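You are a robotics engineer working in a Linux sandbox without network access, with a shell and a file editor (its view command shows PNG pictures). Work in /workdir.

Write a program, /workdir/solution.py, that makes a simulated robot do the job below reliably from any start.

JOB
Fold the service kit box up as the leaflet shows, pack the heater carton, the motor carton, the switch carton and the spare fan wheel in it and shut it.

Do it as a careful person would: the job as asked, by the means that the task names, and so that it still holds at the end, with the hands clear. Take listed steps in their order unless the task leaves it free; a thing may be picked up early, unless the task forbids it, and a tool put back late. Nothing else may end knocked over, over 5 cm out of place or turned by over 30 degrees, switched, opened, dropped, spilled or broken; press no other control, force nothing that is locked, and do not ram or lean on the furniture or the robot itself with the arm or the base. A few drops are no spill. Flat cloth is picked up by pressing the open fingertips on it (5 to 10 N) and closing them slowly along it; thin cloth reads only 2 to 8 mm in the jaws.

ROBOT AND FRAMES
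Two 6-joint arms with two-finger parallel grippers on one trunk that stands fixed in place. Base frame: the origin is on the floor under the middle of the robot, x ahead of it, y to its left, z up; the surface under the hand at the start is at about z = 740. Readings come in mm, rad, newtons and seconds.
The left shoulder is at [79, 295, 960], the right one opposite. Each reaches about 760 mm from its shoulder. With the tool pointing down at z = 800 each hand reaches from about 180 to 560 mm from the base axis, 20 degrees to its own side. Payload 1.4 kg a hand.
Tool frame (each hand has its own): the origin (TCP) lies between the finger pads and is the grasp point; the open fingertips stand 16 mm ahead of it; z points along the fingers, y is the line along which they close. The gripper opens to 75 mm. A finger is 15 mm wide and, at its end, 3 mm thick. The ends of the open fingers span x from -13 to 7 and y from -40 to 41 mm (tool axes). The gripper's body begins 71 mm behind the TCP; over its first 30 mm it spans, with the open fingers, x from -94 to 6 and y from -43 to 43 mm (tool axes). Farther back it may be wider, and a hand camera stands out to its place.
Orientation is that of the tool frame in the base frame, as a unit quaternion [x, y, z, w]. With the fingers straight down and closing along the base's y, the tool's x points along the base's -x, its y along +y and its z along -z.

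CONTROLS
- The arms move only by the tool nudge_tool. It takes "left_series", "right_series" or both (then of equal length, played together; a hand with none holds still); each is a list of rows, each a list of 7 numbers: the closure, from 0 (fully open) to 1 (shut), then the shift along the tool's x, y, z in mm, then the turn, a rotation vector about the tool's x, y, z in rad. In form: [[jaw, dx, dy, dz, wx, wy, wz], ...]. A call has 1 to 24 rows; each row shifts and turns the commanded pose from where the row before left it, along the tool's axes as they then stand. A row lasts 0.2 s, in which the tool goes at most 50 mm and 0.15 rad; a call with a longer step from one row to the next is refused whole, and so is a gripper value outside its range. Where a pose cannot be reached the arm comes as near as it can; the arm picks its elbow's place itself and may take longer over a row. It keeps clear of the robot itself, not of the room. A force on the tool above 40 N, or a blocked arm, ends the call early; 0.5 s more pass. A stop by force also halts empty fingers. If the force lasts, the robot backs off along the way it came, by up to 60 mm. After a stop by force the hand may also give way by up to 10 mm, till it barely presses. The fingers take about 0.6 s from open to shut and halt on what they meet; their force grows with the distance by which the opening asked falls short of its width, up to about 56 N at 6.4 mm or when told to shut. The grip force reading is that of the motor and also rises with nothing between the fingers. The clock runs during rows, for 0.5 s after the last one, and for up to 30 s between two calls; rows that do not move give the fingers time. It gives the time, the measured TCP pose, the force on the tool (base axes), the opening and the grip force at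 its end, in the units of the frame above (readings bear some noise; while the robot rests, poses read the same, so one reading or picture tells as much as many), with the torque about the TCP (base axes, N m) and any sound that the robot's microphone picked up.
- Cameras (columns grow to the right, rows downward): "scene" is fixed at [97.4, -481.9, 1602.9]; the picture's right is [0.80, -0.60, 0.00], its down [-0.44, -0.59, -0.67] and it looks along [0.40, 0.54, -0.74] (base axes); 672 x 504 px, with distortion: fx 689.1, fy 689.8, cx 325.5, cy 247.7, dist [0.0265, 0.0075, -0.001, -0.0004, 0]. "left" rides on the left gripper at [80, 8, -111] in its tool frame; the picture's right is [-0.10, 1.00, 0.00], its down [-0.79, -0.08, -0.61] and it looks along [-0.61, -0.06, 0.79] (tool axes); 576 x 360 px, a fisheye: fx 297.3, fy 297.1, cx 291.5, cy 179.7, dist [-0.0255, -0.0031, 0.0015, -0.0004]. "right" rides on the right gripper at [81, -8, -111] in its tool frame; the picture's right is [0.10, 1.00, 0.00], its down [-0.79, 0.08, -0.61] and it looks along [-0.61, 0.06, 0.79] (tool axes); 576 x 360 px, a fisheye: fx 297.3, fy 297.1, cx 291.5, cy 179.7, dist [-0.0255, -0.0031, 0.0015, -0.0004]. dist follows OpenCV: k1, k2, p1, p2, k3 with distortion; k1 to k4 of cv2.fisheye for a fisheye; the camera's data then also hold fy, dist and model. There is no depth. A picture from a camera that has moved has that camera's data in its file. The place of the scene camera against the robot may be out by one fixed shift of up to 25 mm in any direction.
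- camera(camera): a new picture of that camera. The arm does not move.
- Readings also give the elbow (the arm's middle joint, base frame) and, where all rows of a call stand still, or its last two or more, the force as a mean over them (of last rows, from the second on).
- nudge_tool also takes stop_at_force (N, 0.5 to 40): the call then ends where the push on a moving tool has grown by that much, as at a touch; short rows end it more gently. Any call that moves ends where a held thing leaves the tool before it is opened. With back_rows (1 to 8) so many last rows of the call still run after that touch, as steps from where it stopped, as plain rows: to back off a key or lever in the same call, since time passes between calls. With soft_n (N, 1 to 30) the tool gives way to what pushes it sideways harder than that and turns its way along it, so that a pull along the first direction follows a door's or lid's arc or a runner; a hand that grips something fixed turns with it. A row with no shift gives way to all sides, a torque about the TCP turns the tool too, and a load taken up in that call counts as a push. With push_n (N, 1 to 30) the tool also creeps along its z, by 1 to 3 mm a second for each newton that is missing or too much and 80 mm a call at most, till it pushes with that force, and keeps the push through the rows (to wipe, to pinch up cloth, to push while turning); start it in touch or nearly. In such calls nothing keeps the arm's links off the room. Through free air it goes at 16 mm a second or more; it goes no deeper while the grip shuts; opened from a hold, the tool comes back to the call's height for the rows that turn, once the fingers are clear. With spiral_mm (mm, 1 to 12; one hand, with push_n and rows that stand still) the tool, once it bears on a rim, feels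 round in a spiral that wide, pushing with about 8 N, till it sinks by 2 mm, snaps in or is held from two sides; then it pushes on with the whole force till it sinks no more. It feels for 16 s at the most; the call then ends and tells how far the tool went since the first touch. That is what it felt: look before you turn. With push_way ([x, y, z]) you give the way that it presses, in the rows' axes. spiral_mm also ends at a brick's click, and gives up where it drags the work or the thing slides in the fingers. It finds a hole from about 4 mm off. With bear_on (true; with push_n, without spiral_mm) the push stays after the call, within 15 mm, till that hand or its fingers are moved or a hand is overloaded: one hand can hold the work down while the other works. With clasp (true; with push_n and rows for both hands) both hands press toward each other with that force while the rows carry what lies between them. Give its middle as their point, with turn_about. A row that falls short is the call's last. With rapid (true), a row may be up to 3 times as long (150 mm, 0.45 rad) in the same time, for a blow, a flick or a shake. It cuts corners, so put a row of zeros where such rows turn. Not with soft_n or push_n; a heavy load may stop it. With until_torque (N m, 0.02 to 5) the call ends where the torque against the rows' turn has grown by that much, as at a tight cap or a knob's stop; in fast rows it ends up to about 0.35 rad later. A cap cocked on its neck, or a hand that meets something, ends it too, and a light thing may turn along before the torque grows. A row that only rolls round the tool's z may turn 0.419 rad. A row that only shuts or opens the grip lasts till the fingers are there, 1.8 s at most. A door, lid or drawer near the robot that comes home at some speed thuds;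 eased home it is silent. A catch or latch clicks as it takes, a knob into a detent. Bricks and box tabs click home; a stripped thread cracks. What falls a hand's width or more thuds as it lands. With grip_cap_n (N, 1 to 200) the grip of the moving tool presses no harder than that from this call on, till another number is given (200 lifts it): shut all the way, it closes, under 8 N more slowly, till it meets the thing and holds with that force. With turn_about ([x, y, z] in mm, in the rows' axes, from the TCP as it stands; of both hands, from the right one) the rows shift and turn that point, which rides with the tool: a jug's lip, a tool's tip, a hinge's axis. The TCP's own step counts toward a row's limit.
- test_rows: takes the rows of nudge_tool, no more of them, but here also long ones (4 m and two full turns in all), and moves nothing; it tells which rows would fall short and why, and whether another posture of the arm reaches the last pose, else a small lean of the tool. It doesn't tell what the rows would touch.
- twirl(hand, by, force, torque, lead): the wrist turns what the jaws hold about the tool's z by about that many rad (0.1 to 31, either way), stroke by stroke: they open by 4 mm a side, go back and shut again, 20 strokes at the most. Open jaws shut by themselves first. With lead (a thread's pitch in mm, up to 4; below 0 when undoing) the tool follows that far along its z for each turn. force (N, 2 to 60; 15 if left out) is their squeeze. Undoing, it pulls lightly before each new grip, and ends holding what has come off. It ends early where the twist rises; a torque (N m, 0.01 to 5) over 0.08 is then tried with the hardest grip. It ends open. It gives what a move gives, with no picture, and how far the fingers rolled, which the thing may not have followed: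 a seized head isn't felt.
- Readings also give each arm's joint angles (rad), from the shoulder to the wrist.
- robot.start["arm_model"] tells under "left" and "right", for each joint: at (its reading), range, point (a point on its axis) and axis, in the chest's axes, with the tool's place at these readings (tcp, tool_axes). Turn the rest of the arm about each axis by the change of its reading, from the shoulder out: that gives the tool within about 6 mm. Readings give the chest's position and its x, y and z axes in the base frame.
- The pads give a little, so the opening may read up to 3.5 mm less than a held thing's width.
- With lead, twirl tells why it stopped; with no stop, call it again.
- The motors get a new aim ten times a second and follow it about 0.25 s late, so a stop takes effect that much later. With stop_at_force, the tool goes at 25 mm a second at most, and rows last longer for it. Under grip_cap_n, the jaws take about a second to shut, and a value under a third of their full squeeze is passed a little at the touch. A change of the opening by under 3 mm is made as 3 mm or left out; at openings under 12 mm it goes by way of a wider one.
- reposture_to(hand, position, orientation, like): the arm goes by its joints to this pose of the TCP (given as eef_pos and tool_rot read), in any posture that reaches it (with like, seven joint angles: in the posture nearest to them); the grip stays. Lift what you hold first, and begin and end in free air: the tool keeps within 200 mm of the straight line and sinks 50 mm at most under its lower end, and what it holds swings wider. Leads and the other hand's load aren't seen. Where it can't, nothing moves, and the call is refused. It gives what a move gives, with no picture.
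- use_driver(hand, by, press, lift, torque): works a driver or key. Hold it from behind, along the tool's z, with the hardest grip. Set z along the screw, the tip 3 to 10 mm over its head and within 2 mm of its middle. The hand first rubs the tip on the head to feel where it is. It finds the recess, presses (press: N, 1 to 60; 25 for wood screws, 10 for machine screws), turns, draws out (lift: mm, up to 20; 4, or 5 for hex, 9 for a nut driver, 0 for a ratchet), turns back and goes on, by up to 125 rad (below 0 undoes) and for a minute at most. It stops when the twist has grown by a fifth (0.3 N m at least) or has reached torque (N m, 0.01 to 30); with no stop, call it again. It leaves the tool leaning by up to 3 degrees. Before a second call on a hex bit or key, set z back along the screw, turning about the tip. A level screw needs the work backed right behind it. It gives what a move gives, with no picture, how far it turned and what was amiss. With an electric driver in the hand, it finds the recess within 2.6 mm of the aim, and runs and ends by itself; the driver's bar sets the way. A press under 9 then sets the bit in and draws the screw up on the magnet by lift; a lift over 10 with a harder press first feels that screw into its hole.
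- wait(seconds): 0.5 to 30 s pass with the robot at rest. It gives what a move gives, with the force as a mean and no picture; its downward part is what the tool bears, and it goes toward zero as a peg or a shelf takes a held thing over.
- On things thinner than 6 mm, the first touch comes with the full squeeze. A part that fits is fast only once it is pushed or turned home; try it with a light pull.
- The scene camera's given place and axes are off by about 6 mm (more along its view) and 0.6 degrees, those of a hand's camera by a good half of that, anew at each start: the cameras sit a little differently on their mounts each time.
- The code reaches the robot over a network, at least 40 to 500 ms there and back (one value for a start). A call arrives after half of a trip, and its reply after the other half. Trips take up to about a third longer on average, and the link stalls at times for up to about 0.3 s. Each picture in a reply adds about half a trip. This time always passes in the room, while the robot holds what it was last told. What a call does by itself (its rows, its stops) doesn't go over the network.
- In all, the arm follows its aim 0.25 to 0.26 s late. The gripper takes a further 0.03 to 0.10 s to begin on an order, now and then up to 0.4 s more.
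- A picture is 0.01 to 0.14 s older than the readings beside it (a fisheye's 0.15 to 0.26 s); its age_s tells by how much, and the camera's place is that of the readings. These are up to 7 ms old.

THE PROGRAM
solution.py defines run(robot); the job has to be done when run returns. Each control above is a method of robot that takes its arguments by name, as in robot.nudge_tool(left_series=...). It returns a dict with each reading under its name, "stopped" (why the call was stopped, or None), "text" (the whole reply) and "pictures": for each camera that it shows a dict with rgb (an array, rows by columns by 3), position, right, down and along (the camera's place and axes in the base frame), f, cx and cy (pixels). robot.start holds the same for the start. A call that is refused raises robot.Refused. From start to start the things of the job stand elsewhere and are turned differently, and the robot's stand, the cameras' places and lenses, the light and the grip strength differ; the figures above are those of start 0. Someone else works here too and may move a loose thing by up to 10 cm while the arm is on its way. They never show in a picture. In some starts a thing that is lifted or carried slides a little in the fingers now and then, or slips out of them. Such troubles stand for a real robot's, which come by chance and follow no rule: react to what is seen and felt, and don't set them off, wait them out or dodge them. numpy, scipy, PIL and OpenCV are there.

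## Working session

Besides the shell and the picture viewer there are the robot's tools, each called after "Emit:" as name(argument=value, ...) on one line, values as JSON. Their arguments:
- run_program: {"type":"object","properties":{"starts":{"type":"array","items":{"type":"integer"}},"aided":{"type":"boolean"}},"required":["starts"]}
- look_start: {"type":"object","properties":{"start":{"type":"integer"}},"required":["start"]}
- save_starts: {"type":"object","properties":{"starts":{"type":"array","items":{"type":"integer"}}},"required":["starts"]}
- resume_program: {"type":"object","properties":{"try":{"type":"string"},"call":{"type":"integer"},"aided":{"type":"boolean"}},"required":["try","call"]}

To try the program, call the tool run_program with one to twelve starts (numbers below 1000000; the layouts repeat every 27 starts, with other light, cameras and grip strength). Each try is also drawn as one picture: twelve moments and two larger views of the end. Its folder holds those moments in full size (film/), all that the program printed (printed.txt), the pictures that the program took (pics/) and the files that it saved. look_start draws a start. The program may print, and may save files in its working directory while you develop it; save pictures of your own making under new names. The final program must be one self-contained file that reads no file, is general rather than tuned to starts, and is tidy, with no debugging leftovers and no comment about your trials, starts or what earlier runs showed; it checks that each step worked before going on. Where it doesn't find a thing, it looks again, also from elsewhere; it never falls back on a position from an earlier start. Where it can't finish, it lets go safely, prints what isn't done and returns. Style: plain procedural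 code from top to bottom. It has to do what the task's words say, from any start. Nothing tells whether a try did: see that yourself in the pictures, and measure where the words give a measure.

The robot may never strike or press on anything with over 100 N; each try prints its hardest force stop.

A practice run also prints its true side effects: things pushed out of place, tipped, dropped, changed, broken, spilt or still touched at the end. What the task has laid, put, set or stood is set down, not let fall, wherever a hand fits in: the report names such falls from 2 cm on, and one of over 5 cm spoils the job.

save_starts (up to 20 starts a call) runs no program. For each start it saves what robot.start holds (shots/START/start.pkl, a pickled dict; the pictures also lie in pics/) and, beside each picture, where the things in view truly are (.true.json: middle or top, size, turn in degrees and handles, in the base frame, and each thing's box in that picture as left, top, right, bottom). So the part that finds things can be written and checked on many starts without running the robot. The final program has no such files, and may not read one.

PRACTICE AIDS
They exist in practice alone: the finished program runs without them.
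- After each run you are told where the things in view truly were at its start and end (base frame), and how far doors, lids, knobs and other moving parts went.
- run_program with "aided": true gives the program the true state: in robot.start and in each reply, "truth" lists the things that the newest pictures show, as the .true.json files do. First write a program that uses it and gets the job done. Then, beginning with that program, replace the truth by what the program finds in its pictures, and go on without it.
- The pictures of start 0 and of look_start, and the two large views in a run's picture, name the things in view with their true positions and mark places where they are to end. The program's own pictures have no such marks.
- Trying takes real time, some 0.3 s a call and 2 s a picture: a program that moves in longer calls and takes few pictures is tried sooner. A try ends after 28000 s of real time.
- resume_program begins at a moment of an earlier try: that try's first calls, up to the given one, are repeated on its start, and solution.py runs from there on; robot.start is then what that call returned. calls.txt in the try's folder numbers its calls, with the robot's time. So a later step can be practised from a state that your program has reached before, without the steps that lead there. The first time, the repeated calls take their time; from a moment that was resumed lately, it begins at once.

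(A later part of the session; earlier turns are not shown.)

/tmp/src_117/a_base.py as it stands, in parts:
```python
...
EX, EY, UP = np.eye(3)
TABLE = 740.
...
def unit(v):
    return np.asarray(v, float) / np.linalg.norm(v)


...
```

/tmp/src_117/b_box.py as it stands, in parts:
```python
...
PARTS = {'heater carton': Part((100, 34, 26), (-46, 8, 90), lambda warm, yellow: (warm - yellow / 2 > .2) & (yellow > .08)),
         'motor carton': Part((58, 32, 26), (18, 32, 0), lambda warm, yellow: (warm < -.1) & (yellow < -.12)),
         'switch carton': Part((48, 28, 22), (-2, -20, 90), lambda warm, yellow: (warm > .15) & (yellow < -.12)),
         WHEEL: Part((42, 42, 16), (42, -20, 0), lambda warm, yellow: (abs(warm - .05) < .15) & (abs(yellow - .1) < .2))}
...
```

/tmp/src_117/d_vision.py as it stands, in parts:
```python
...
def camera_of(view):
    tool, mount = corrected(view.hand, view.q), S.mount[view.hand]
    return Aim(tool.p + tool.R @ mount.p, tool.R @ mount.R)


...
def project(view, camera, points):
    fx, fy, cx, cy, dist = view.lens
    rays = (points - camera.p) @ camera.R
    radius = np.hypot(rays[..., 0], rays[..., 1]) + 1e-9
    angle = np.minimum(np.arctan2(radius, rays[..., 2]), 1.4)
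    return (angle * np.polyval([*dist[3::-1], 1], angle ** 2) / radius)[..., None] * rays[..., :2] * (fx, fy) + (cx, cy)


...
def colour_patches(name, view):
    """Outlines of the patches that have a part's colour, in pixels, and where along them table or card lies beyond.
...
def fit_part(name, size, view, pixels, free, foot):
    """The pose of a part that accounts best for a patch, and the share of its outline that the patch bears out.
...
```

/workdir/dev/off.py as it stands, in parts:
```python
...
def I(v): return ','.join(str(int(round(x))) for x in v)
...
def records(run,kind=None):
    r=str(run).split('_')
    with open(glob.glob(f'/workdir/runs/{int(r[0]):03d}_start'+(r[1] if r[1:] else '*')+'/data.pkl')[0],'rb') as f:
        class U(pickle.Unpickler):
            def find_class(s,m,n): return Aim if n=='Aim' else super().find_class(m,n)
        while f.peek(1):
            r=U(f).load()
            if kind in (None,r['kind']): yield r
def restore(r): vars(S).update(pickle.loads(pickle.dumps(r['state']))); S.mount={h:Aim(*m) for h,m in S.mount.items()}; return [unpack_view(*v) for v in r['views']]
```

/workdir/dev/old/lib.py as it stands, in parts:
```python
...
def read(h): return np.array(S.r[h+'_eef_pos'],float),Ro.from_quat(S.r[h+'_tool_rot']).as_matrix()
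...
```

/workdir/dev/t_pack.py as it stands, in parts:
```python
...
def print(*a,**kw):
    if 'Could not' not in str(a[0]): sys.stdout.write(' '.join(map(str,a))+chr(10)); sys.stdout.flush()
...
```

Emit:
run_program(starts=[13,15,17,18], aided=true)

```text
start 13: the program ran to its end; ended at 1814 s after 996 calls; force stops 0; side effects: none; picture: runs/117_start13/film.png
truly, at the start (base frame, mm): service kit box middle [434.0, 150.0, 741.0], turned 177.0 degrees; heater carton middle [377.0, 499.0, 753.0], turned -176.0 degrees; service kit box inside top [434.0, 148.0, 743.0], turned 177.0 degrees; motor carton middle [574.0, 391.0, 753.0], turned -86.0 degrees; switch carton middle [313.0, -214.0, 751.0], turned -41.0 degrees; spare fan wheel middle [586.0, -106.0, 748.0], turned 8.0 degrees; service kit box right front ear middle [328.0, 251.0, 741.0], turned to -0.0 degrees (shut 90.0, open 0.0); service kit box right lid wing middle [324.0, -30.0, 741.0], turned to 0.0 degrees (shut 90.0, open 0.0); service kit box wall top middle [440.0, 272.0, 741.0], turned to -0.0 degrees (shut 90.0, open 0.0); service kit box inner wall middle [442.0, 299.0, 741.0], turned to 0.0 degrees (shut 90.0, open 0.0); service kit box front wall middle [439.0, 244.0, 741.0], turned to -0.0 degrees (shut 90.0, open 0.0); service kit box right back ear middle [318.0, 63.0, 741.0], turned to 0.0 degrees (shut 90.0, open 0.0); service kit box right side middle [323.0, 156.0, 741.0], turned to -0.0 degrees (shut 90.0, open 0.0); service kit box lid middle [425.0, -32.0, 741.0], turned to -0.0 degrees (shut 90.0, open 0.0); service kit box lid flap middle [420.0, -116.0, 741.0], turned to 0.0 degrees (shut 90.0, open 0.0); service kit box back wall middle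 [429.0, 56.0, 741.0], turned to -0.0 degrees (shut 90.0, open 0.0)
truly, at the end (base frame, mm): service kit box wall top middle [405.0, 123.0, 791.0], turned to 84.0 degrees (shut 90.0, open 0.0); service kit box front wall middle [405.0, 127.0, 766.0], turned to 89.4 degrees (shut 90.0, open 0.0); service kit box inner wall middle [405.0, 120.0, 767.0], turned to 95.1 degrees (shut 90.0, open 0.0); yellow banded nozzle middle [270.0, -500.0, 763.0], turned -90.0 degrees; service kit box right side middle [314.0, 63.0, 766.0], turned to 89.7 degrees (shut 90.0, open 0.0); service kit box right lid wing middle [321.0, 58.0, 769.0], turned to 98.1 degrees (shut 90.0, open 0.0); service kit box lid middle [400.0, 51.0, 787.0], turned to 95.3 degrees (shut 90.0, open 0.0); blue banded nozzle middle [345.0, -540.0, 767.0], turned -90.0 degrees; service kit box left side middle [487.0, 52.0, 766.0], turned to 89.8 degrees (shut 90.0, open 0.0); service kit box back wall middle [396.0, -12.0, 766.0], turned to 87.7 degrees (shut 90.0, open 0.0); red banded nozzle middle [270.0, -580.0, 767.0], turned -90.0 degrees; green banded nozzle middle [345.0, -630.0, 770.0], turned -90.0 degrees; nozzle holder middle [480.0, -590.0, 754.0], turned -90.0 degrees; white banded nozzle middle [270.0, -660.0, 770.0], turned -90.0 degrees
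truly, parts that move: service kit box right front ear turns from 90 (shut) to 0 (open) degrees: -0 at the start, -1 to 154 on the way, 89.6 at the end; service kit box right lid wing turns from 90 (shut) to 0 (open) degrees: 0 at the start, 0 to 172 on the way, 98.1 at the end; service kit box wall top turns from 90 (shut) to 0 (open) degrees: -0 at the start, -0.2 to 89.4 on the way, 84 at the end; service kit box inner wall turns from 90 (shut) to 0 (open) degrees: 0 at the start, 0 to 124 on the way, 95.1 at the end; service kit box front wall turns from 90 (shut) to 0 (open) degrees: -0 at the start, -0.1 to 91.1 on the way, 89.4 at the end; service kit box right back ear turns from 90 (shut) to 0 (open) degrees: 0 at the start, -1 to 172 on the way, 89.5 at the end; service kit box right side turns from 90 (shut) to 0 (open) degrees: -0 at the start, -0 to 122.3 on the way, 89.7 at the end; service kit box lid turns from 90 (shut) to 0 (open) degrees: -0 at the start, -1.8 to 95.3 on the way, 95.3 at the end

start 15: the program ran to its end; ended at 2472 s after 1481 calls; force stops 0; side effects: none; picture: runs/117_start15/film.png
truly, at the start (base frame, mm): service kit box middle [455.0, -31.0, 741.0], turned 157.0 degrees; heater carton middle [677.0, 142.0, 753.0], turned -161.0 degrees; service kit box inside top [454.0, -33.0, 743.0], turned 157.0 degrees; motor carton middle [319.0, 290.0, 753.0], turned -105.0 degrees; switch carton middle [545.0, -570.0, 751.0], turned -120.0 degrees; spare fan wheel middle [292.0, -404.0, 748.0], turned -169.0 degrees; service kit box lid middle [384.0, -199.0, 741.0], turned to -0.0 degrees (shut 90.0, open 0.0); service kit box lid flap middle [352.0, -277.0, 741.0], turned to 0.0 degrees (shut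 90.0, open 0.0); service kit box right front ear middle [390.0, 99.0, 741.0], turned to -0.0 degrees (shut 90.0, open 0.0); service kit box right side middle [353.0, 12.0, 741.0], turned to -0.0 degrees (shut 90.0, open 0.0); service kit box right lid wing middle [291.0, -163.0, 741.0], turned to 0.0 degrees (shut 90.0, open 0.0); service kit box left lid wing middle [476.0, -241.0, 741.0], turned to 0.0 degrees (shut 90.0, open 0.0); service kit box back wall middle [419.0, -118.0, 741.0], turned to -0.0 degrees (shut 90.0, open 0.0); service kit box right back ear middle [317.0, -74.0, 741.0], turned to 0.0 degrees (shut 90.0, open 0.0); service kit box left back ear middle [521.0, -160.0, 741.0], turned to 0.0 degrees (shut 90.0, open 0.0); service kit box front wall middle [492.0, 55.0, 741.0], turned to -0.0 degrees (shut 90.0, open 0.0)
truly, at the end (base frame, mm): service kit box middle [398.0, 48.0, 741.0], turned 176.0 degrees; heater carton middle [437.0, 41.0, 756.0], turned 86.0 degrees; service kit box inside top [397.0, 46.0, 743.0], turned 176.0 degrees; motor carton middle [373.0, 19.0, 756.0], turned -4.0 degrees; switch carton middle [629.0, -620.0, 751.0], turned -117.0 degrees; spare fan wheel middle [292.0, -404.0, 748.0], turned -169.0 degrees; service kit box lid flap middle [380.0, -205.0, 772.0], turned to 62.4 degrees (shut 90.0, open 0.0); service kit box right lid wing middle [306.0, -130.0, 767.0], turned to 98.6 degrees (shut 90.0, open 0.0); service kit box wall top middle [402.0, 114.0, 791.0], turned to 83.6 degrees (shut 90.0, open 0.0); service kit box lid middle [385.0, -133.0, 749.0], turned to -0.4 degrees (shut 90.0, open 0.0); service kit box front wall middle [402.0, 117.0, 766.0], turned to 89.4 degrees (shut 90.0, open 0.0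); service kit box inner wall middle [402.0, 110.0, 767.0], turned to 95.5 degrees (shut 90.0, open 0.0); service kit box left lid wing middle [464.0, -141.0, 767.0], turned to 98.2 degrees (shut 90.0, open 0.0); service kit box right side middle [311.0, 54.0, 766.0], turned to 89.2 degrees (shut 90.0, open 0.0); service kit box back wall middle [391.0, -45.0, 743.0], turned to 4.1 degrees (shut 90.0, open 0.0); service kit box right back ear middle [334.0, -11.0, 766.0], turned to 95.6 degrees (shut 90.0, open 0.0)
truly, parts that move: service kit box lid turns from 90 (shut) to 0 (open) degrees: -0 at the start, -2.4 to 0.1 on the way, -0.4 at the end; service kit box lid flap turns from 90 (shut) to 0 (open) degrees: 0 at the start, 0 to 118.7 on the way, 62.4 at the end; service kit box right front ear turns from 90 (shut) to 0 (open) degrees: -0 at the start, -1 to 153.2 on the way, 89.6 at the end; service kit box right side turns from 90 (shut) to 0 (open) degrees: -0 at the start, -0 to 122.4 on the way, 89.2 at the end; service kit box right lid wing turns from 90 (shut) to 0 (open) degrees: 0 at the start, 0 to 172 on the way, 98.6 at the end; service kit box left lid wing turns from 90 (shut) to 0 (open) degrees: 0 at the start, 0 to 172 on the way, 98.2 at the end; service kit box back wall turns from 90 (shut) to 0 (open) degrees: -0 at the start, -1.3 to 86.4 on the way, 4.1 at the end; service kit box right back ear turns from 90 (shut) to 0 (open) degrees: 0 at the start, -1 to 172 on the way, 95.6 at the end
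Could not pack the switch carton this time: the switch carton is no longer there
Could not pack the switch carton this time: the switch carton is nowhere to be seen
Could not pack the switch carton this time: the switch carton is nowhere to be seen
Could not pack the switch carton this time: the switch carton is nowhere to be seen
Could not pack the switch carton this time: the switch carton is nowhere to be seen
Could not pack the switch carton this time: the switch carton is nowhere to be seen
Could not pack the switch carton this time: the switch carton is nowhere to be seen
Could not pack the switch carton this time: the switch carton is nowhere to be seen
Could not pack the switch carton this time: the switch carton is nowhere to be seen
Could not pack the switch carton this time: the switch carton is nowhere to be seen
Could not pack the switch carton this time: the switch carton is nowhere to be seen
Could not pack the switch carton this time: the switch carton is nowhere to be seen

start 17: the program ran to its end; ended at 2180 s after 1060 calls; force stops 0; side effects: none; picture: runs/117_start17/film.png
truly, at the start (base frame, mm): service kit box middle [402.0, 181.0, 741.0], turned 8.0 degrees; heater carton middle [611.0, 357.0, 753.0], turned -172.0 degrees; service kit box inside top [402.0, 183.0, 743.0], turned 8.0 degrees; motor carton middle [478.0, 480.0, 753.0], turned 19.0 degrees; switch carton middle [533.0, -162.0, 751.0], turned 16.0 degrees; spare fan wheel middle [307.0, -187.0, 748.0], turned 47.0 degrees; service kit box lid middle [379.0, 362.0, 741.0], turned to -0.0 degrees (shut 90.0, open 0.0); service kit box left lid wing middle [279.0, 352.0, 741.0], turned to 0.0 degrees (shut 90.0, open 0.0); service kit box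 back wall middle [390.0, 274.0, 741.0], turned to -0.0 degrees (shut 90.0, open 0.0); service kit box left front ear middle [305.0, 72.0, 741.0], turned to -0.0 degrees (shut 90.0, open 0.0); service kit box left back ear middle [280.0, 259.0, 741.0], turned to 0.0 degrees (shut 90.0, open 0.0); service kit box lid flap middle [368.0, 445.0, 741.0], turned to 0.0 degrees (shut 90.0, open 0.0); service kit box inner wall middle [422.0, 33.0, 741.0], turned to 0.0 degrees (shut 90.0, open 0.0); service kit box wall top middle [418.0, 61.0, 741.0], turned to -0.0 degrees (shut 90.0, open 0.0); service kit box left side middle [292.0, 167.0, 741.0], turned to -0.0 degrees (shut 90.0, open 0.0); service kit box right lid wing middle [478.0, 378.0, 741.0], turned to 0.0 degrees (shut 90.0, open 0.0)
truly, at the end (base frame, mm): service kit box wall top middle [406.0, -117.0, 791.0], turned to 82.4 degrees (shut 90.0, open 0.0); service kit box front wall middle [406.0, -120.0, 766.0], turned to 89.5 degrees (shut 90.0, open 0.0); service kit box inner wall middle [406.0, -113.0, 767.0], turned to 96.7 degrees (shut 90.0, open 0.0); yellow banded nozzle middle [270.0, -500.0, 763.0], turned -90.0 degrees; service kit box left side middle [317.0, -54.0, 766.0], turned to 89.8 degrees (shut 90.0, open 0.0); service kit box left lid wing middle [325.0, -49.0, 769.0], turned to 100.8 degrees (shut 90.0, open 0.0); service kit box lid middle [404.0, -44.0, 787.0], turned to 95.3 degrees (shut 90.0, open 0.0); blue banded nozzle middle [345.0, -540.0, 767.0], turned -90.0 degrees; service kit box back wall middle [402.0, 19.0, 766.0], turned to 87.7 degrees (shut 90.0, open 0.0); service kit box right side middle [491.0, -48.0, 766.0], turned to 89.8 degrees (shut 90.0, open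 0.0); red banded nozzle middle [270.0, -580.0, 767.0], turned -90.0 degrees; green banded nozzle middle [345.0, -630.0, 770.0], turned -90.0 degrees; nozzle holder middle [480.0, -590.0, 754.0], turned -90.0 degrees; white banded nozzle middle [270.0, -660.0, 770.0], turned -90.0 degrees
truly, parts that move: service kit box lid turns from 90 (shut) to 0 (open) degrees: -0 at the start, -1.8 to 95.3 on the way, 95.3 at the end; service kit box left lid wing turns from 90 (shut) to 0 (open) degrees: 0 at the start, 0 to 172 on the way, 100.8 at the end; service kit box back wall turns from 90 (shut) to 0 (open) degrees: -0 at the start, -3.3 to 90.7 on the way, 87.7 at the end; service kit box left front ear turns from 90 (shut) to 0 (open) degrees: -0 at the start, -1 to 152.1 on the way, 89.6 at the end; service kit box left back ear turns from 90 (shut) to 0 (open) degrees: 0 at the start, -1 to 172 on the way, 89.6 at the end; service kit box lid flap turns from 90 (shut) to 0 (open) degrees: 0 at the start, 0 to 120.1 on the way, 84.4 at the end; service kit box inner wall turns from 90 (shut) to 0 (open) degrees: 0 at the start, 0 to 124.7 on the way, 96.7 at the end; service kit box wall top turns from 90 (shut) to 0 (open) degrees: -0 at the start, -0.2 to 88 on the way, 82.4 at the end

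start 18: the program ran to its end; ended at 1447 s after 726 calls; force stops 0; side effects: none; picture: runs/117_start18/film.png
truly, at the start (base frame, mm): service kit box middle [337.0, 145.0, 741.0], turned 139.0 degrees; heater carton middle [315.0, 459.0, 753.0], turned -169.0 degrees; service kit box inside top [336.0, 143.0, 743.0], turned 139.0 degrees; motor carton middle [564.0, 453.0, 753.0], turned 35.0 degrees; switch carton middle [408.0, -160.0, 751.0], turned -38.0 degrees; spare fan wheel middle [532.0, -163.0, 748.0], turned 121.0 degrees; service kit box left lid wing middle [293.0, -61.0, 741.0], turned to 0.0 degrees (shut 90.0, open 0.0); service kit box lid middle [219.0, 6.0, 741.0], turned to -0.0 degrees (shut 90.0, open 0.0); service kit box left back ear middle [361.0, 2.0, 741.0], turned to 0.0 degrees (shut 90.0, open 0.0); service kit box back wall middle [276.0, 74.0, 741.0], turned to -0.0 degrees (shut 90.0, open 0.0); service kit box right front ear middle [315.0, 289.0, 741.0], turned to -0.0 degrees (shut 90.0, open 0.0); service kit box lid flap middle [164.0, -57.0, 741.0], turned to 0.0 degrees (shut 90.0, open 0.0); service kit box right side middle [253.0, 217.0, 741.0], turned to 0.0 degrees (shut 90.0, open 0.0); service kit box right lid wing middle [140.0, 70.0, 741.0], turned to 0.0 degrees (shut 90.0, open 0.0); service kit box left side middle [422.0, 72.0, 741.0], turned to -0.0 degrees (shut 90.0, open 0.0); service kit box front wall middle [398.0, 216.0, 741.0], turned to -0.0 degrees (shut 90.0, open 0.0)
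truly, at the end (base frame, mm): service kit box middle [403.0, 35.0, 742.0], turned -172.0 degrees; heater carton middle [315.0, 459.0, 753.0], turned -169.0 degrees; service kit box inside top [404.0, 33.0, 743.0], turned -172.0 degrees; motor carton middle [564.0, 453.0, 753.0], turned 35.0 degrees; switch carton middle [491.0, -348.0, 751.0], turned -1.0 degrees; spare fan wheel middle [383.0, -351.0, 748.0], turned 120.0 degrees; service kit box wall top middle [389.0, 133.0, 784.0], turned to 23.9 degrees (shut 90.0, open 0.0); service kit box inner wall middle [392.0, 113.0, 799.0], turned to 73.7 degrees (shut 90.0, open 0.0); service kit box right lid wing middle [331.0, -163.0, 742.0], turned to 0.2 degrees (shut 90.0, open 0.0); service kit box lid flap middle [442.0, -228.0, 742.0], turned to 0.0 degrees (shut 90.0, open 0.0); service kit box front wall middle [391.0, 118.0, 761.0], turned to 53.0 degrees (shut 90.0, open 0.0); service kit box right front ear middle [331.0, 95.0, 771.0], turned to 82.8 degrees (shut 90.0, open 0.0); service kit box lid middle [430.0, -145.0, 742.0], turned to -0.0 degrees (shut 90.0, open 0.0); service kit box left front ear middle [455.0, 111.0, 771.0], turned to 85.9 degrees (shut 90.0, open 0.0); yellow banded nozzle middle [270.0, -500.0, 763.0], turned -90.0 degrees; service kit box right back ear middle [349.0, -43.0, 771.0], turned to 82.7 degrees (shut 90.0, open 0.0)
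truly, parts that move: service kit box left lid wing turns from 90 (shut) to 0 (open) degrees: 0 at the start, 0 to 0.1 on the way, 0.1 at the end; service kit box lid turns from 90 (shut) to 0 (open) degrees: -0 at the start, -0.4 to 0.2 on the way, -0 at the end; service kit box left back ear turns from 90 (shut) to 0 (open) degrees: 0 at the start, -2.8 to 152.9 on the way, 81.7 at the end; service kit box back wall turns from 90 (shut) to 0 (open) degrees: -0 at the start, -2.1 to 3.6 on the way, 0 at the end; service kit box right front ear turns from 90 (shut) to 0 (open) degrees: -0 at the start, -0.9 to 154 on the way, 82.8 at the end; service kit box lid flap turns from 90 (shut) to 0 (open) degrees: 0 at the start, 0 to 0 on the way, 0 at the end; service kit box right side turns from 90 (shut) to 0 (open) degrees: 0 at the start, 0 to 123.7 on the way, 78.6 at the end; service kit box right lid wing turns from 90 (shut) to 0 (open) degrees: 0 at the start, 0 to 0.3 on the way, 0.2 at the end
Could not lock the front wall this time: stopped in row 24 (left hand): the held thing left the tool; the commanded pose is now the measured one
Could not lock the front wall this time: the inner wall does not give way
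Could not lock the front wall this time: the inner wall does not give way
Could not lock the front wall this time: the inner wall does not give way
```

```bash
cd /workdir; cat /tmp/trust.txt | cut -c1-400; awk '/pack the switch carton try 0/,/pack the switch carton try 2/' runs/117_start15/log.txt | grep -vE 'go_home|settle' | cut -c1-170; grep PART runs/117_start15/log.txt | head -5; python3 dev/show.py 117_15 $(python3 - <<'E'
exec(open('/workdir/dev/off.py').read())
R=[r for r in records('117_15','part') if r['name']=='switch carton']
print(','.join(str(r['n']) for r in R[1:5]))
E
) 0.6
```

```text
116_4 [1.0, 1.1, 1.1, 1.1, 1.2]
116_5 249 look:884<ratchet 0.11 0.11 377,25,-78 -> 377,25,-78 true 376,21,-78
116_5 [0.1, 0.5, 0.7]
116_10 []
116_11 993 look:884<tuck_flap 0.29 0.29 398,59,-99 -> 398,59,-99 true 398,64,-98
116_11 1016 review:895<press_lid 0.09 0.83 402,63,-96 -> 408,123,-99 true 408,125,-99
116_11 1021 review:895 0.09 0.09 402,66,-95 -> 402,66,-95 true 408,125,-99
116_11 [0.1, 0.1, 0.3, 0.8, 1.0]
=== pack the switch carton try 0 (call 827, step 8)
   OPT park:1794<pack right 0.13 48 z-46,19,-87 x80,-33,-50 83
#829 travel:535<take_up r:-185,598,85 e1,-3,1 F4,-3,0 o74 g0 | 
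   PART switch carton 543,-571,740,242 -191,607,0 err [-0.9, -0.7, 0.0, 2.0]
#832 take_up:1702<carry r:-191,606,41 e1,-1,2 F3,-2,1 o74 g0 | 
   PART switch carton False False BAD
   TROUBLE the switch carton is no longer there
#835 withdraw:1139<back_off r:-178,599,112 e1,-2,-5 F-6,2,-1 o74 g0 | 
   SEE#842 review:895<handle 395,48,-94 flap=85 NBE=91 NW=103 err [-1.5, 0.0, -0.1] flap=85/62 BAD
=== pack the switch carton try 1 (call 842, step 8)
#843 travel:535<scan_table l:115,-175,234 e-3,0,-1 F-3,0,0 o74 g0 | 
#846 travel:535<scan_table l:8,-180,234 e0,2,-1 F1,-1,-1 o74 g0 | 
#852 travel:535<scan_table r:83,284,234 e-2,0,-1 F1,2,0 o74 g0 | 
#855 travel:535<scan_table r:-25,275,234 e0,-2,-1 F0,-1,0 o74 g0 | 
   PART switch carton False False BAD
#861 travel:535<scan_table l:79,-328,234 e0,0,-1 F3,1,-2 o74 g0 | 
#864 travel:535<scan_table l:-30,-336,233 e1,-1,-1 F-3,-1,1 o74 g0 | 
#870 travel:535<scan_table r:26,431,233 e1,0,-2 F5,0,-3 o74 g0 | 
#873 travel:535<scan_table r:-85,425,234 e0,2,-1 F-5,1,1 o74 g0 | 
   PART switch carton False False BAD
#879 travel:535<scan_table l:65,-46,236 e-1,1,1 F-2,1,1 o74 g0 | 
#882 travel:535<scan_table l:-43,-53,233 e1,3,-2 F0,1,0 o74 g0 | 
#888 travel:535<scan_table r:52,153,235 e1,1,0 F2,3,-2 o74 g0 | 
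#891 travel:535<scan_table r:-56,142,234 e2,-2,-1 F-4,-3,2 o74 g0 | 
   PART switch carton False False BAD
   TROUBLE the switch carton is nowhere to be seen
   SEE#900 review:895<handle 396,47,-94  err [-1.2, -0.7, -0.1] flap=86/62 BAD
=== pack the switch carton try 2 (call 900, step 8)
   PART heater carton 680,145,740,18 -139,-250,0 err [3.1, 3.6, 0.0, -0.9]
   PART motor carton 322,290,740,75 248,-244,0 err [2.8, 0.1, 0.0, 0.0]
   PART switch carton False False BAD
   PART spare fan wheel 294,-402,740,9 4,405,0 err [1.8, 1.8, 0.0, -2.3]
   PART switch carton False False BAD
```

View /workdir/v/s.png

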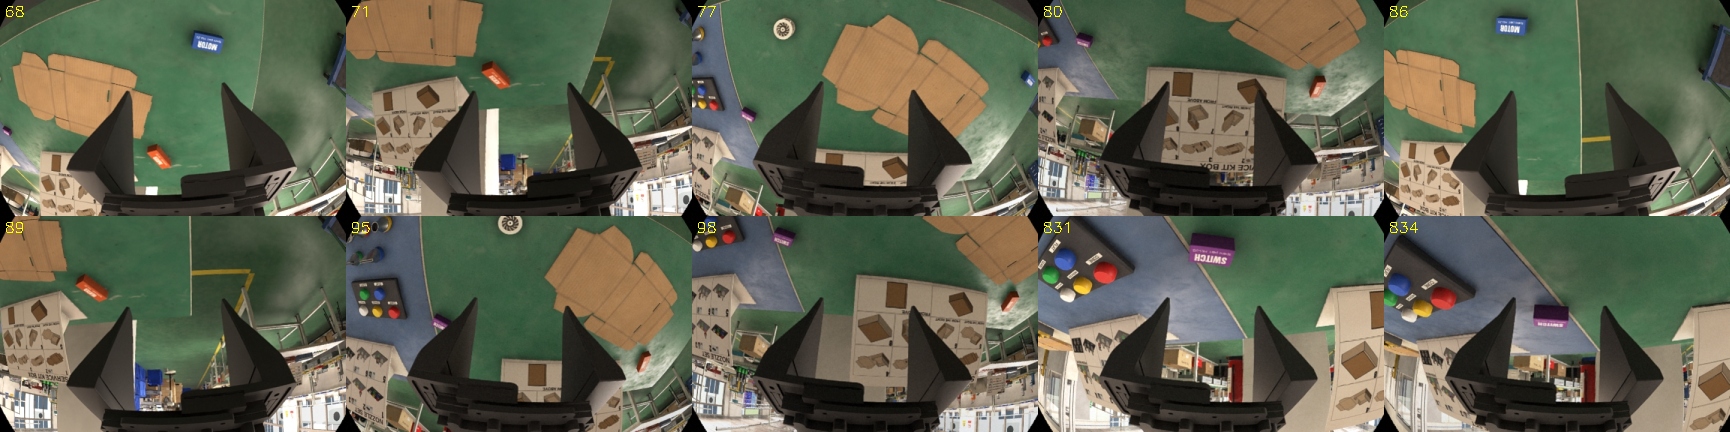

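```bash
cd /workdir && sed -n '/^def as_view/,/^def snap/p' src/d_vision.py; cat > /tmp/t4.py <<'E'
exec(open('/workdir/dev/off.py').read())
R=[r for r in records('117_15','part') if r['name']=='switch carton']
for r in R[:9]:
    for v in restore(r):
        for px,free in colour_patches('switch carton',v):
            m,p=fit_part('switch carton',(48,28,22),v,px,free,TABLE)
            s=p[:3]-camera_of(v).p
            print(r['n'],v.n,len(px),free.sum(),f'{m:.2f}',I(p),f'dist {np.linalg.norm(s):.0f} inc {np.degrees(np.arccos(-unit(s)[2])):.0f}')
        if v.n==831:
            for n,(x,y) in dict(blue=(200,130),blue2=(60,40),green=(400,60),sw=(290,45)).items(): print(n,v.warm[y,x].round(2),v.yellow[y,x].round(2),v.image[y,x])
r=[r for r in records('117_15','part') if r['name']=='motor carton'][1]; v=restore(r)[0]
m=PARTS['motor carton'].colour(v.warm,v.yellow); x,y=project(v,camera_of(v),r['tparts']['motor carton'][None,:3]+UP*26)[0].astype(int); w=np.s_[y-12:y+12,x-25:x+25]; print(np.percentile(v.warm[w],[10,30,50]),np.percentile(v.yellow[w],[10,30,50]))
E
python3 /tmp/t4.py
```

```text
def as_view(hand, q, picture):
    """A picture with the joint readings that go with it, and with maps of where it shows card and table."""
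    image = gaussian_filter(picture['rgb'].astype(np.float32), (.6, .6, 0))
    red, green, blue = np.log(image + 6).transpose(2, 0, 1)
    lit, warm, yellow = ramp(image.max(2), 22, 36), red - green, green - blue
    return SimpleNamespace(
        hand=hand, q=q, image=image, lens=[picture[key] for key in ('f', 'fy', 'cx', 'cy', 'dist')],
        warmth=image[..., 0] - image[..., 1], shade=red, warm=warm, yellow=yellow,
        card=lit * ramp(warm, .08, .16) * ramp(warm - yellow / 2, .23, .17) * ramp(yellow, .12, .22),
        table=lit * ramp(-warm, .12, .25) * ramp(yellow, -.02, .06))


def snap(hand):
55 15 75 42 0.34 551,-573,740,244 dist 596 inc 53
55 18 104 43 0.34 549,-577,740,244 dist 538 inc 55
83 68 40 25 -0.02 540,-566,740,67 dist 937 inc 68
83 77 74 40 0.27 551,-573,740,242 dist 598 inc 53
83 80 105 41 0.34 549,-576,740,241 dist 538 inc 55
101 95 84 37 0.30 549,-570,740,240 dist 496 inc 43
101 98 103 71 0.56 547,-569,740,244 dist 425 inc 43
831 831 113 84 0.67 543,-571,740,242 dist 211 inc 42
blue -0.04 -0.09 [126.58129 132.16046 144.92624]
blue2 0.08 0.08 [67.91785  62.10823  56.904083]
green -0.34 0.31 [ 70.7933   101.897354  73.475296]
sw 0.64 -0.57 [46.482246 21.665834 42.961277]
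[-0.36921501 -0.32248659 -0.22240329] [-0.52744007 -0.43095012 -0.20740461]
```

```bash
cd /workdir && sed -n '/^SQUEEZES/,/^def crease_back_wall/p' src/e_fold.py; awk '/lock the front wall try 0/,/lock the front wall try 2/' runs/117_start18/log.txt | grep -vE 'go_home|settle' | cut -c1-190
```

```text
SQUEEZES = 6, 6, 5, 4, 3, 7, 3, 0, 5, 0
ROLL_X = 58  # where along the wall the fingers work, so that the gripper's body comes to lie over the other tab


# Angles of the front wall, its top strip and the inner wall; the fingertip's reach along the inner wall; the tilt of
# the hand; its force inward and downward; and how far outside the front wall the other fingertip is, once it is open.
RAISE_WAY = ((4, 3, 40, 14, 45, 1, 0), (15, 5, 42, 15, 45, 1.4, -.7), (35, 8, 46, 18, 45, 2.9, .3),
             (55, 9, 48, 21, 45, 3.4, 1.8), (68, 11, 52, 24, 50, 2.6, 2.7, 8))
OVER_WAY = ((83, 9, 50, 36, 50, 3, 1.7, 0), (84, 11, 64, 37, 37, 2.2, 2.5, 0), (85, 12, 80, 36, 22, 1.4, 4.5, 0))
PRESS_WAY = ((86, 10, 92, 36, 12, 1, 8, 1), (87, 10, 98, 36, 8, 0, 14, 1), (88, 10, 104, 36, 4, 0, 20, 2),
             (89, 12, 111, 37, 0, 0, 23, 2), (89, 14, 118, 37, 0, 0, 26, 2))
BARRED_ABOVE = 70, 60, 47, 43, 36  # a fingertip still higher than this after each press is held up by the ears


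def roll_aim(R0, front, top, inner, reach, tilt, inward=0, down=0, gap=None):
    T, width = turn(EX, tilt), 0
    p = to_box(push_aim('inner', {'front': front, 'top': top, 'inner': inner}, (ROLL_X, -125 - reach), T @ R0,
                        fingers=SHUT_FINGERS if gap is None else one_finger(R0, -EY))).p
    if gap is not None:
        normal = np.array([0, sin(front), cos(front)])
        width = ((p - PANELS['front'].hinge) @ normal + CARD / 2 + gap) / (T @ EY @ normal)
    return in_box(p - T @ EY * width / 2, T @ R0, width, inward * EY - down * UP, p)


def tip_inner_wall(hand, R0, lead, shift):
    """Press the inner wall down over the ears. They bar its way unless the front wall is just short of upright."""
    def aim(way):
        aim = roll_aim(R0, *way)
        return aim._replace(p=aim.p + box_frame()[1] @ EY * shift)

    lead = trace(hand, [aim(way) for way in OVER_WAY for _ in range(2)], lead, step=6, spin=.08)
    for way, barred in zip(PRESS_WAY, BARRED_ABOVE):
        lead = follow(hand, [aim(way)] * 4, lead * (1, 1, 0), step=4, spin=.06)
        height = actual(hand).p[2] - TABLE
        if not 36 < height < barred:
            break
    if height < 15:  # the fingertip has slid off the wall's edge, which would now brace against it
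        go(hand, [aim((89, 20, 118, 37, 0, 0, 2, 2))] * 4, step=4)
    return height <= 36


def heel_aim(lean, height, width, press=0):
    """Fingers astride the doubled wall, leaning so far that the heel of the gripper bears on its top."""
    R, p = upright('inner', lean, -1), np.array([ROLL_X, -65, height])
    return in_box(p, R, width, -UP * press if press else None, p + R @ [-90, 0, -87])


def roll_front_wall(tried):
    """Stand the front wall up, roll its inner half over the ears and press until the tabs click into the slots."""
    hand, R0 = other(S.lid_hand), upright('inner', 16, -1)

    def plan():
        front, top, inner = (S.angles[name] for name in ('front', 'top', 'inner'))
        if front + top + inner > 135:
            astride = roll_aim(R0, front, top, inner, 26, 45, gap=10)
            return [clear_of(astride, 20, 55), clear_of(astride, 8, 10), astride]
        touch = roll_aim(R0, front, top, min(inner, 18 + front), np.interp(front, [0, 40], [34, 18]), 45)
        start = in_box(to_box(touch).p - 18 * EY, to_box(touch).R, 0)
        return [clear_of(start, 60), start, touch] + [roll_aim(R0, *way) for way in RAISE_WAY if way[0] > 1.2 * front]

    outline = plan()[:2] + [roll_aim(R0, *way) for way in (RAISE_WAY[0], RAISE_WAY[3], OVER_WAY[0], PRESS_WAY[-1])]
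    with_hold([Option(.2, hand, outline + [heel_aim(27, 17, 13, 27)], None)],
              [(0, 25), (0, 10), (-30, 25), (30, 25), (-30, 45), (0, 45)])
    travel(hand, outline[0])
    look(hand)
    go(hand, plan()[:2], step=8)
    lead = trace(hand, plan()[2:], gain=.7, step=6, spin=.08, grip_cap_n=200)
    S.angles.update(front=50, top=12, inner=50)  # where the wall springs back to if it does not lock
    if not any(tip_inner_wall(hand, R0, lead / 2, shift) for shift in (0, 3.5, -3.5, 7)):
        raise Trouble('the inner wall does not give way')
    go(hand, [roll_aim(R0, 90, 25, 133, 38, 0, 0, 6, 1)._replace(width=0)] * 7, step=4, spin=.06)
    S.angles.update(top=40, inner=70)
    if not 5 < opening(hand) < 20:
        raise Trouble('the inner wall did not come down')
    go(hand, [heel_aim(16, 22, 13)] * 3 + [heel_aim(27, 22, 13)] * 3, step=4, spin=.06)
    S.clicked = False
    for press in (14, 26):
        go(hand, [heel_aim(27, 17, 13, press)] * 5, step=4, spin=.06)
    for squeeze in SQUEEZES:  # a squeeze brings the tabs over their slots, and they drop in as it ends
        S.latched = S.clicked
        for width in (8 if S.latched else squeeze, 13):
            go(hand, [heel_aim(27, 17, width, 27)] * 5, step=4, spin=.06)
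        if S.latched:
            break
    S.latched = S.clicked
    go(hand, [heel_aim(27, 23, 13), heel_aim(27, 23, 30), eased(hand, clear_of(heel_aim(16, 23, 30), 55, 15), .08)], step=8)
    S.angles.update(LOCKED if S.latched else {})
    finish(hand, ['front', 'top', 'inner'] + SIDES + FRONT_EARS)


# ---------------------------------------------------------------- the back wall

def tip_aim(offset, R0, angle, width, press=0):
    """The fingers round the front wall of the tray, which is tipped by `angle` about the back wall's crease."""
    T, crease = turn(EX, -angle), on_hinge('back', offset)
    return in_box(crease + T @ [0, -134.5, 24], T @ R0, width, -UP * press if press else None, crease)


def crease_back_wall(tried):
=== lock the front wall try 0 (call 488, step 5)
#490 travel:535<with_hold r:-1,45,83 e-1,0,3 F2,1,1 o0 g41 | 
#491 with_hold:1223<with_hold r:-2,44,21 e-2,-1,3 F0,0,1 o0 g41 | 
#492 with_hold:1224<with_hold r:9,52,-5 e9,7,-11 F1,0,15 o0 g42 | 
#493 with_hold:1224<with_hold r:9,51,-6 e9,6,-11 F1,2,18 o0 g41 | 
   OPT roll_front_wall:1577<fold_front_wall left 0.20  z28,68,-68 x96,-19,19 1 hold 0,45
#494 travel:535<roll_front_wall l:57,-181,64 e-1,-2,1 F5,0,2 o0 g41 | 
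   SEE#496 look:884<roll_front_wall 412,37,-84  err [0.5, 1.1, 0.8]  tip 0,0,0
#497 roll_front_wall:1581<fold_front_wall l:60,-180,4 e2,-1,1 F2,1,1 o0 g42 | 
#498 roll_front_wall:1582<fold_front_wall l:58,-162,2 e0,-1,-1 F-3,-1,-2 o0 g42 | 
#499 roll_front_wall:1582<fold_front_wall l:59,-147,7 e1,-4,-2 F2,-2,0 o0 g42 | top=4 inner=36
#500 roll_front_wall:1582<fold_front_wall l:59,-133,27 e2,-2,-2 F-1,-2,-2 o0 g41 | front=10 top=7 inner=44
#501 roll_front_wall:1582<fold_front_wall l:59,-118,49 e2,-2,-5 F-1,-3,-3 o0 g42 | front=31
#502 roll_front_wall:1582<fold_front_wall l:57,-95,66 e1,-1,-6 F-1,-3,0 o0 g42 | front=55 inner=42
#503 roll_front_wall:1582<fold_front_wall l:54,-84,65 e-3,1,-1 F0,-2,3 o35 g0 | front=69
#504 tip_inner_wall:1546<roll_front_wall l:55,-63,63 e-4,-1,-3 F1,-2,0 o45 g0 | front=87 inner=39 NFE=89 FFE=89
#505 tip_inner_wall:1546<roll_front_wall l:55,-61,63 e-7,1,-4 F-3,-1,-1 o45 g0 | 
#506 tip_inner_wall:1546<roll_front_wall l:56,-57,61 e-8,2,-2 F-1,-1,1 o45 g0 | front=91 top=9 inner=46 NFE=92 FFE=92
#507 tip_inner_wall:1546<roll_front_wall l:56,-57,61 e-10,3,-1 F-6,-1,2 o45 g0 | 
#508 tip_inner_wall:1546<roll_front_wall l:56,-54,57 e-11,4,1 F1,-2,4 o42 g0 | top=13 inner=59 NFE=95 FFE=96
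#509 tip_inner_wall:1546<roll_front_wall l:56,-54,56 e-12,6,2 F3,-2,5 o42 g0 | inner=61
#510 tip_inner_wall:1548<roll_front_wall l:56,-53,49 e-14,7,-2 F1,-1,6 o39 g1 | inner=80
#511 tip_inner_wall:1548<roll_front_wall l:56,-56,41 e-15,5,-7 F-3,2,12 o39 g1 | top=10 inner=101 NS=81 NFE=91 FFE=91
#512 tip_inner_wall:1548<roll_front_wall l:55,-57,36 e-18,3,-9 F-2,0,15 o39 g0 | top=15 inner=106 NS=82 FS=82
#513 roll_front_wall:1586<fold_front_wall l:55,-60,34 e-3,1,12 F0,-2,10 o16 g36 | top=31 inner=120 NS=86 FS=86
#514 roll_front_wall:1590<fold_front_wall l:56,-61,36 e-2,4,14 F1,0,4 o14 g11 | top=34 inner=125
#515 roll_front_wall:1593<fold_front_wall l:59,-63,36 e1,2,19 F4,-1,0 o16 g1 |  STOP stopped in row 11 (left hand): the held thing left the tool; the commanded pose is now the measured one
#516 roll_front_wall:1593<fold_front_wall l:61,-63,28 e3,2,11 F-3,0,14 o13 g5 r:9,52,-5 e8,6,-11 F-1,1,14 o0 g42 | top=44 inner=123 NS=88 FS=88
#517 roll_front_wall:1593<fold_front_wall l:63,-62,32 e5,3,15 F-2,2,1 o13 g4 r:4,45,4 e3,-1,-2 F1,0,1 o0 g42 | top=46 STOP stopped in row 5 (left hand): the held thing left the tool; the com
#518 roll_front_wall:1593<fold_front_wall l:62,-61,31 e4,4,14 F-2,1,0 o13 g4 r:3,45,5 e1,-1,-1 F0,0,0 o0 g41 |  STOP stopped in row 24 (left hand): the held thing left the tool; the commande
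   TROUBLE stopped in row 24 (left hand): the held thing left the tool; the commanded pose is now the measured one
#519 withdraw:1139<back_off l:49,-64,100 e0,-2,-7 F-3,2,-1 o33 g0 | front=52 top=24 inner=74 NS=79 NFE=83 FS=80
#523 withdraw:1139<back_off r:18,65,63 e4,3,-12 F-2,-2,-1 o0 g42 | 
   SEE#530 review:895<fold_front_wall 410,44,-83 front=54 top=34 NFE=87 FFE=91 err [-0.7, -0.7, 0.6] top=34/24 inner=68/74 FFE=91/86
=== lock the front wall try 1 (call 530, step 5)
=== bring the box in front of the robot try 0 (call 530, step 5)
   OPT shift_box:1267<centre_box left 0.30 1 near side -20 z0,0,-100 x0,-100,0 47
#532 travel:535<shift_box l:94,-20,86 e1,0,1 F1,-3,0 o56 g0 | 
   SEE#534 look:884<shift_box 411,47,-83 inner=65 err [-0.2, 2.5, 0.6] top=33/24 inner=65/74 FFE=91/86 tip 0,-1,0
#535 shift_box:1273<centre_box l:92,-18,22 e1,2,3 F1,1,1 o56 g0 | 
#536 shift_box:1274<centre_box l:91,-18,22 e-1,2,2 F0,1,0 o2 g54 | NS=90 NFE=87
#537 shift_box:1277<centre_box l:97,-7,24 e-2,0,1 F-1,3,0 o2 g54 | 
#538 shift_box:1279<centre_box l:98,-7,24 e-2,1,1 F-1,0,0 o2 g54 | 
#539 shift_box:1281<centre_box l:87,-19,23 e-1,1,1 F1,-1,0 o56 g0 | NS=79 NFE=83
#540 shift_box:1282<centre_box l:88,-21,83 e1,-1,-4 F1,0,-1 o56 g0 | 
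   SEE#547 review:895<finish 400,35,-82 top=38 inner=69 NS=79 FS=81 err [-0.1, 0.3, 0.5] top=38/24 BAD
#549 travel:535<with_hold r:-1,45,84 e-1,0,4 F3,2,2 o0 g37 | 
#550 with_hold:1223<with_hold r:-1,45,21 e-1,0,4 F0,0,1 o0 g37 | 
#551 with_hold:1224<with_hold r:9,51,-5 e9,6,-10 F1,1,15 o0 g37 | 
#552 with_hold:1224<with_hold r:10,51,-5 e10,6,-11 F1,1,17 o0 g37 | 
   OPT roll_front_wall:1577<fold_front_wall left 0.20  z28,68,-68 x96,-19,19 1 hold 0,45
#553 travel:535<roll_front_wall l:42,-126,102 e-1,-1,0 F3,0,1 o42 g0 | 
   SEE#555 look:884<roll_front_wall 401,33,-82 front=51 top=35 inner=63 err [1.1, -1.0, 0.5] top=35/24 inner=63/74 BAD tip 0,0,0
#556 roll_front_wall:1581<fold_front_wall l:53,-102,64 e-2,-1,1 F-1,0,1 o42 g0 | 
#557 roll_front_wall:1582<fold_front_wall l:56,-96,48 e-2,-2,0 F1,-1,1 o42 g0 | 
#558 tip_inner_wall:1546<roll_front_wall l:59,-66,57 e1,-4,-8 F-2,-1,-1 o42 g1 | front=76 inner=72 NFE=86
#559 tip_inner_wall:1546<roll_front_wall l:59,-63,58 e1,-4,-13 F0,-2,-3 o42 g1 | front=81 NFE=90
#560 tip_inner_wall:1546<roll_front_wall l:59,-60,57 e2,-5,-14 F1,-2,-2 o45 g0 | NFE=88
#561 tip_inner_wall:1546<roll_front_wall l:58,-59,59 e2,-6,-15 F0,-2,-1 o45 g1 | 
#562 tip_inner_wall:1546<roll_front_wall l:55,-57,57 e-1,-8,-12 F2,-2,1 o43 g0 | 
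#563 tip_inner_wall:1546<roll_front_wall l:56,-56,56 e-3,-8,-10 F5,-6,2 o43 g1 | FFE=88
#564 tip_inner_wall:1548<roll_front_wall l:54,-53,52 e-6,-6,1 F1,-3,10 o39 g0 | front=87 top=23 NFE=95
#565 tip_inner_wall:1548<roll_front_wall l:54,-53,50 e-9,-4,2 F-1,-1,18 o39 g0 | inner=74
#566 tip_inner_wall:1548<roll_front_wall l:54,-52,48 e-12,-2,3 F0,-1,22 o39 g0 | front=88 inner=77 NS=81 NFE=97 FFE=90
#567 tip_inner_wall:1546<roll_front_wall l:55,-57,66 e-4,1,2 F-2,-2,0 o42 g0 | inner=70 NS=79
#568 tip_inner_wall:1546<roll_front_wall l:55,-57,66 e-6,3,3 F-2,-3,4 o42 g0 | NFE=99
#569 tip_inner_wall:1546<roll_front_wall l:55,-52,64 e-8,4,6 F-1,-2,6 o45 g0 | 
#570 tip_inner_wall:1546<roll_front_wall l:55,-52,64 e-10,6,10 F-3,-3,5 o45 g0 | front=90 FFE=92
#571 tip_inner_wall:1546<roll_front_wall l:55,-52,56 e-12,6,11 F0,-3,10 o41 g0 | NFE=92
#572 tip_inner_wall:1546<roll_front_wall l:55,-51,57 e-15,6,13 F-4,-3,12 o41 g0 | 
#573 tip_inner_wall:1548<roll_front_wall l:55,-59,52 e-17,-1,1 F-1,-3,10 o41 g0 | front=79 top=25 inner=76 NFE=88 FFE=87
#574 tip_inner_wall:1548<roll_front_wall l:55,-57,49 e-19,-5,1 F-2,-2,15 o41 g0 | front=82 inner=78 NS=81 NFE=91 FFE=90
#575 tip_inner_wall:1548<roll_front_wall l:55,-58,46 e-22,-11,1 F-3,-2,23 o38 g3 | inner=86 NS=83 NFE=89 FS=83 FFE=88
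#576 tip_inner_wall:1548<roll_front_wall l:55,-57,44 e-24,-15,4 F-4,-4,27 o38 g1 | top=28 inner=88
#577 tip_inner_wall:1546<roll_front_wall l:59,-67,56 e0,-1,-9 F4,-1,1 o45 g0 | front=74 top=25 inner=74 NS=79 NFE=86 FS=80 FFE=86
#578 tip_inner_wall:1546<roll_front_wall l:59,-66,58 e1,-2,-14 F0,-1,-2 o45 g0 | 
#579 tip_inner_wall:1546<roll_front_wall l:58,-63,58 e0,-4,-14 F1,-1,-3 o45 g1 | front=76
#580 tip_inner_wall:1546<roll_front_wall l:58,-62,59 e0,-4,-14 F1,-2,-3 o45 g1 | front=77
#581 tip_inner_wall:1546<roll_front_wall l:56,-61,56 e-2,-7,-12 F3,-2,0 o42 g1 | 
#582 tip_inner_wall:1546<roll_front_wall l:56,-61,56 e-4,-8,-11 F1,-2,1 o42 g1 | 
#583 tip_inner_wall:1548<roll_front_wall l:55,-57,52 e-6,-5,1 F1,-4,10 o39 g1 | front=82 NFE=93 FFE=88
#584 tip_inner_wall:1548<roll_front_wall l:55,-57,50 e-9,-4,2 F-2,-1,15 o39 g0 | inner=78 NS=81
#585 tip_inner_wall:1548<roll_front_wall l:55,-56,48 e-11,-3,3 F0,0,22 o39 g0 | front=84 inner=80 NFE=95 FFE=90
#586 tip_inner_wall:1546<roll_front_wall l:56,-54,67 e-3,0,2 F-2,-2,4 o45 g0 | front=91 top=22 inner=69 NFE=100 FFE=94
#587 tip_inner_wall:1546<roll_front_wall l:56,-54,67 e-5,2,4 F-3,-4,4 o45 g0 | NFE=97 FFE=97
#588 tip_inner_wall:1546<roll_front_wall l:56,-51,63 e-6,1,7 F3,-5,5 o45 g0 | 
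#589 tip_inner_wall:1546<roll_front_wall l:56,-50,63 e-8,1,10 F-3,-4,6 o45 g0 | 
#590 tip_inner_wall:1546<roll_front_wall l:56,-49,57 e-10,1,11 F0,-3,11 o42 g0 | 
#591 tip_inner_wall:1546<roll_front_wall l:56,-49,57 e-12,1,13 F-2,-3,12 o42 g0 | 
#592 tip_inner_wall:1548<roll_front_wall l:56,-53,52 e-13,-4,1 F-1,-2,9 o39 g0 | front=87 inner=71 NS=79 NFE=89 FFE=89
#593 tip_inner_wall:1548<roll_front_wall l:55,-53,49 e-16,-8,1 F-1,-1,17 o38 g0 | inner=77
#594 tip_inner_wall:1548<roll_front_wall l:55,-52,47 e-18,-12,2 F-2,-3,22 o39 g0 | inner=80
   TROUBLE the inner wall does not give way
#595 withdraw:1139<back_off l:50,-54,123 e0,-1,-4 F0,0,-1 o58 g0 | front=53 top=24 inner=74 NFE=83
#599 withdraw:1139<back_off r:19,62,67 e0,0,-2 F-2,-1,-1 o0 g37 | 
   SEE#606 review:895<fold_front_wall 399,34,-81 front=56 top=34 inner=68 NFE=98 FFE=94 err [-1.3, 0.2, 0.6] top=34/24 inner=68/74 NFE=98/83 FFE=94/86 BAD
=== lock the front wall try 2 (call 606, step 5)
```

```bash
cd /workdir && cat dev/t_part2.py; python3 - <<'E'
exec(open('/workdir/dev/off.py').read())
import os
for run in sorted(glob.glob('runs/11[3-7]_start*')):
    n=os.path.basename(run); key=n[:3]+'_'+n.split('start')[1]
    try: r=next(r for r in records(key,'part') if len(r['views'])==4)
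    except Exception: continue
    v=restore(r)[2]
    P=np.array([(x,y,TABLE) for x in range(250,600,10) for y in range(-700,-640,10)],float)
    px=project(v,camera_of(v),P); ok=(px[:,0]>0)&(px[:,0]<575)&(px[:,1]>0)&(px[:,1]<359); px=px[ok].astype(int)
    if len(px): print(key,len(px),np.percentile(v.warm[px[:,1],px[:,0]],[25,50,75]).round(2),np.percentile(v.yellow[px[:,1],px[:,0]],[25,50,75]).round(2),np.median(v.image[px[:,1],px[:,0],2]).round())
E
for r in runs/11[3-7]_start*; do echo -n "$(awk '/lock the front wall try 0/,/step 6/' $r/log.txt | grep -c 'roll_front_wall:15\(9[6-9]\|8[0-9]\|7[0-9]\)' )/$(awk '/lock the front wall try 0/,/step 6/' $r/log.txt | grep 'roll_front' | grep -c 'left the tool') "; done
```

```text
# t_part2.py runs : errors of all recorded part sightings (old vs current code is compared by diffing outputs)
exec(open('/workdir/dev/off.py').read())
for run in sys.argv[1:]:
    for r in records(run,'part'):
        vs=restore(r); n=r['name']; t=r['tparts'] and r['tparts'][n]
        m,p,s=sight_part(n,vs)
        e=None if p is None or t is None else np.r_[p[:2]-t[:2],wrap(p[3]-t[3],180)*(n!=WHEEL)]
        print(run,r['n'],n[:6],r['where'].split(':')[0],f'{m:.2f}','-' if e is None else I(e),'S' if s is not None and s!=PARTS[n].size else '',flush=True)
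113_1 210 [-0.2  -0.16 -0.04] [-0.2  -0.07  0.06] 85.0
113_12 210 [-0.13 -0.06  0.08] [-0.17 -0.08  0.06] 80.0
113_16 210 [-0.07 -0.    0.11] [-0.13 -0.1   0.09] 96.0
113_9 210 [-0.14 -0.13 -0.12] [-0.17 -0.16  0.01] 173.0
114_3 210 [-0.13 -0.08  0.08] [-0.14 -0.1   0.1 ] 76.0
114_4 210 [-0.1  -0.02  0.08] [-0.13  0.04  0.11] 96.0
114_6 210 [-0.16 -0.12  0.04] [-0.18 -0.14  0.04] 82.0
114_9 210 [-0.14 -0.13 -0.12] [-0.17 -0.16 -0.  ] 174.0
116_10 210 [-0.14 -0.11  0.05] [-0.15  0.    0.11] 79.0
116_11 210 [-0.13 -0.05  0.04] [-0.09  0.07  0.14] 96.0
116_4 210 [-0.1  -0.01  0.09] [-0.13  0.04  0.11] 97.0
116_5 210 [-0.18 -0.17 -0.15] [-0.22 -0.21 -0.2 ] 129.0
117_13 210 [-0.2  -0.13  0.  ] [-0.22 -0.06  0.02] 95.0
117_15 210 [-0.11 -0.09 -0.08] [-0.15 -0.14 -0.12] 107.0
117_17 210 [-0.08 -0.02  0.1 ] [-0.1   0.03  0.12] 119.0
117_18 210 [-0.12 -0.03  0.07] [-0.17 -0.02  0.06] 112.0
1/1 1/0 1/0 0/0 9/1 9/0 9/0 10/0 0/0 14/2 14/0 14/0 14/2 15/0 13/0 15/2 18/3 
```

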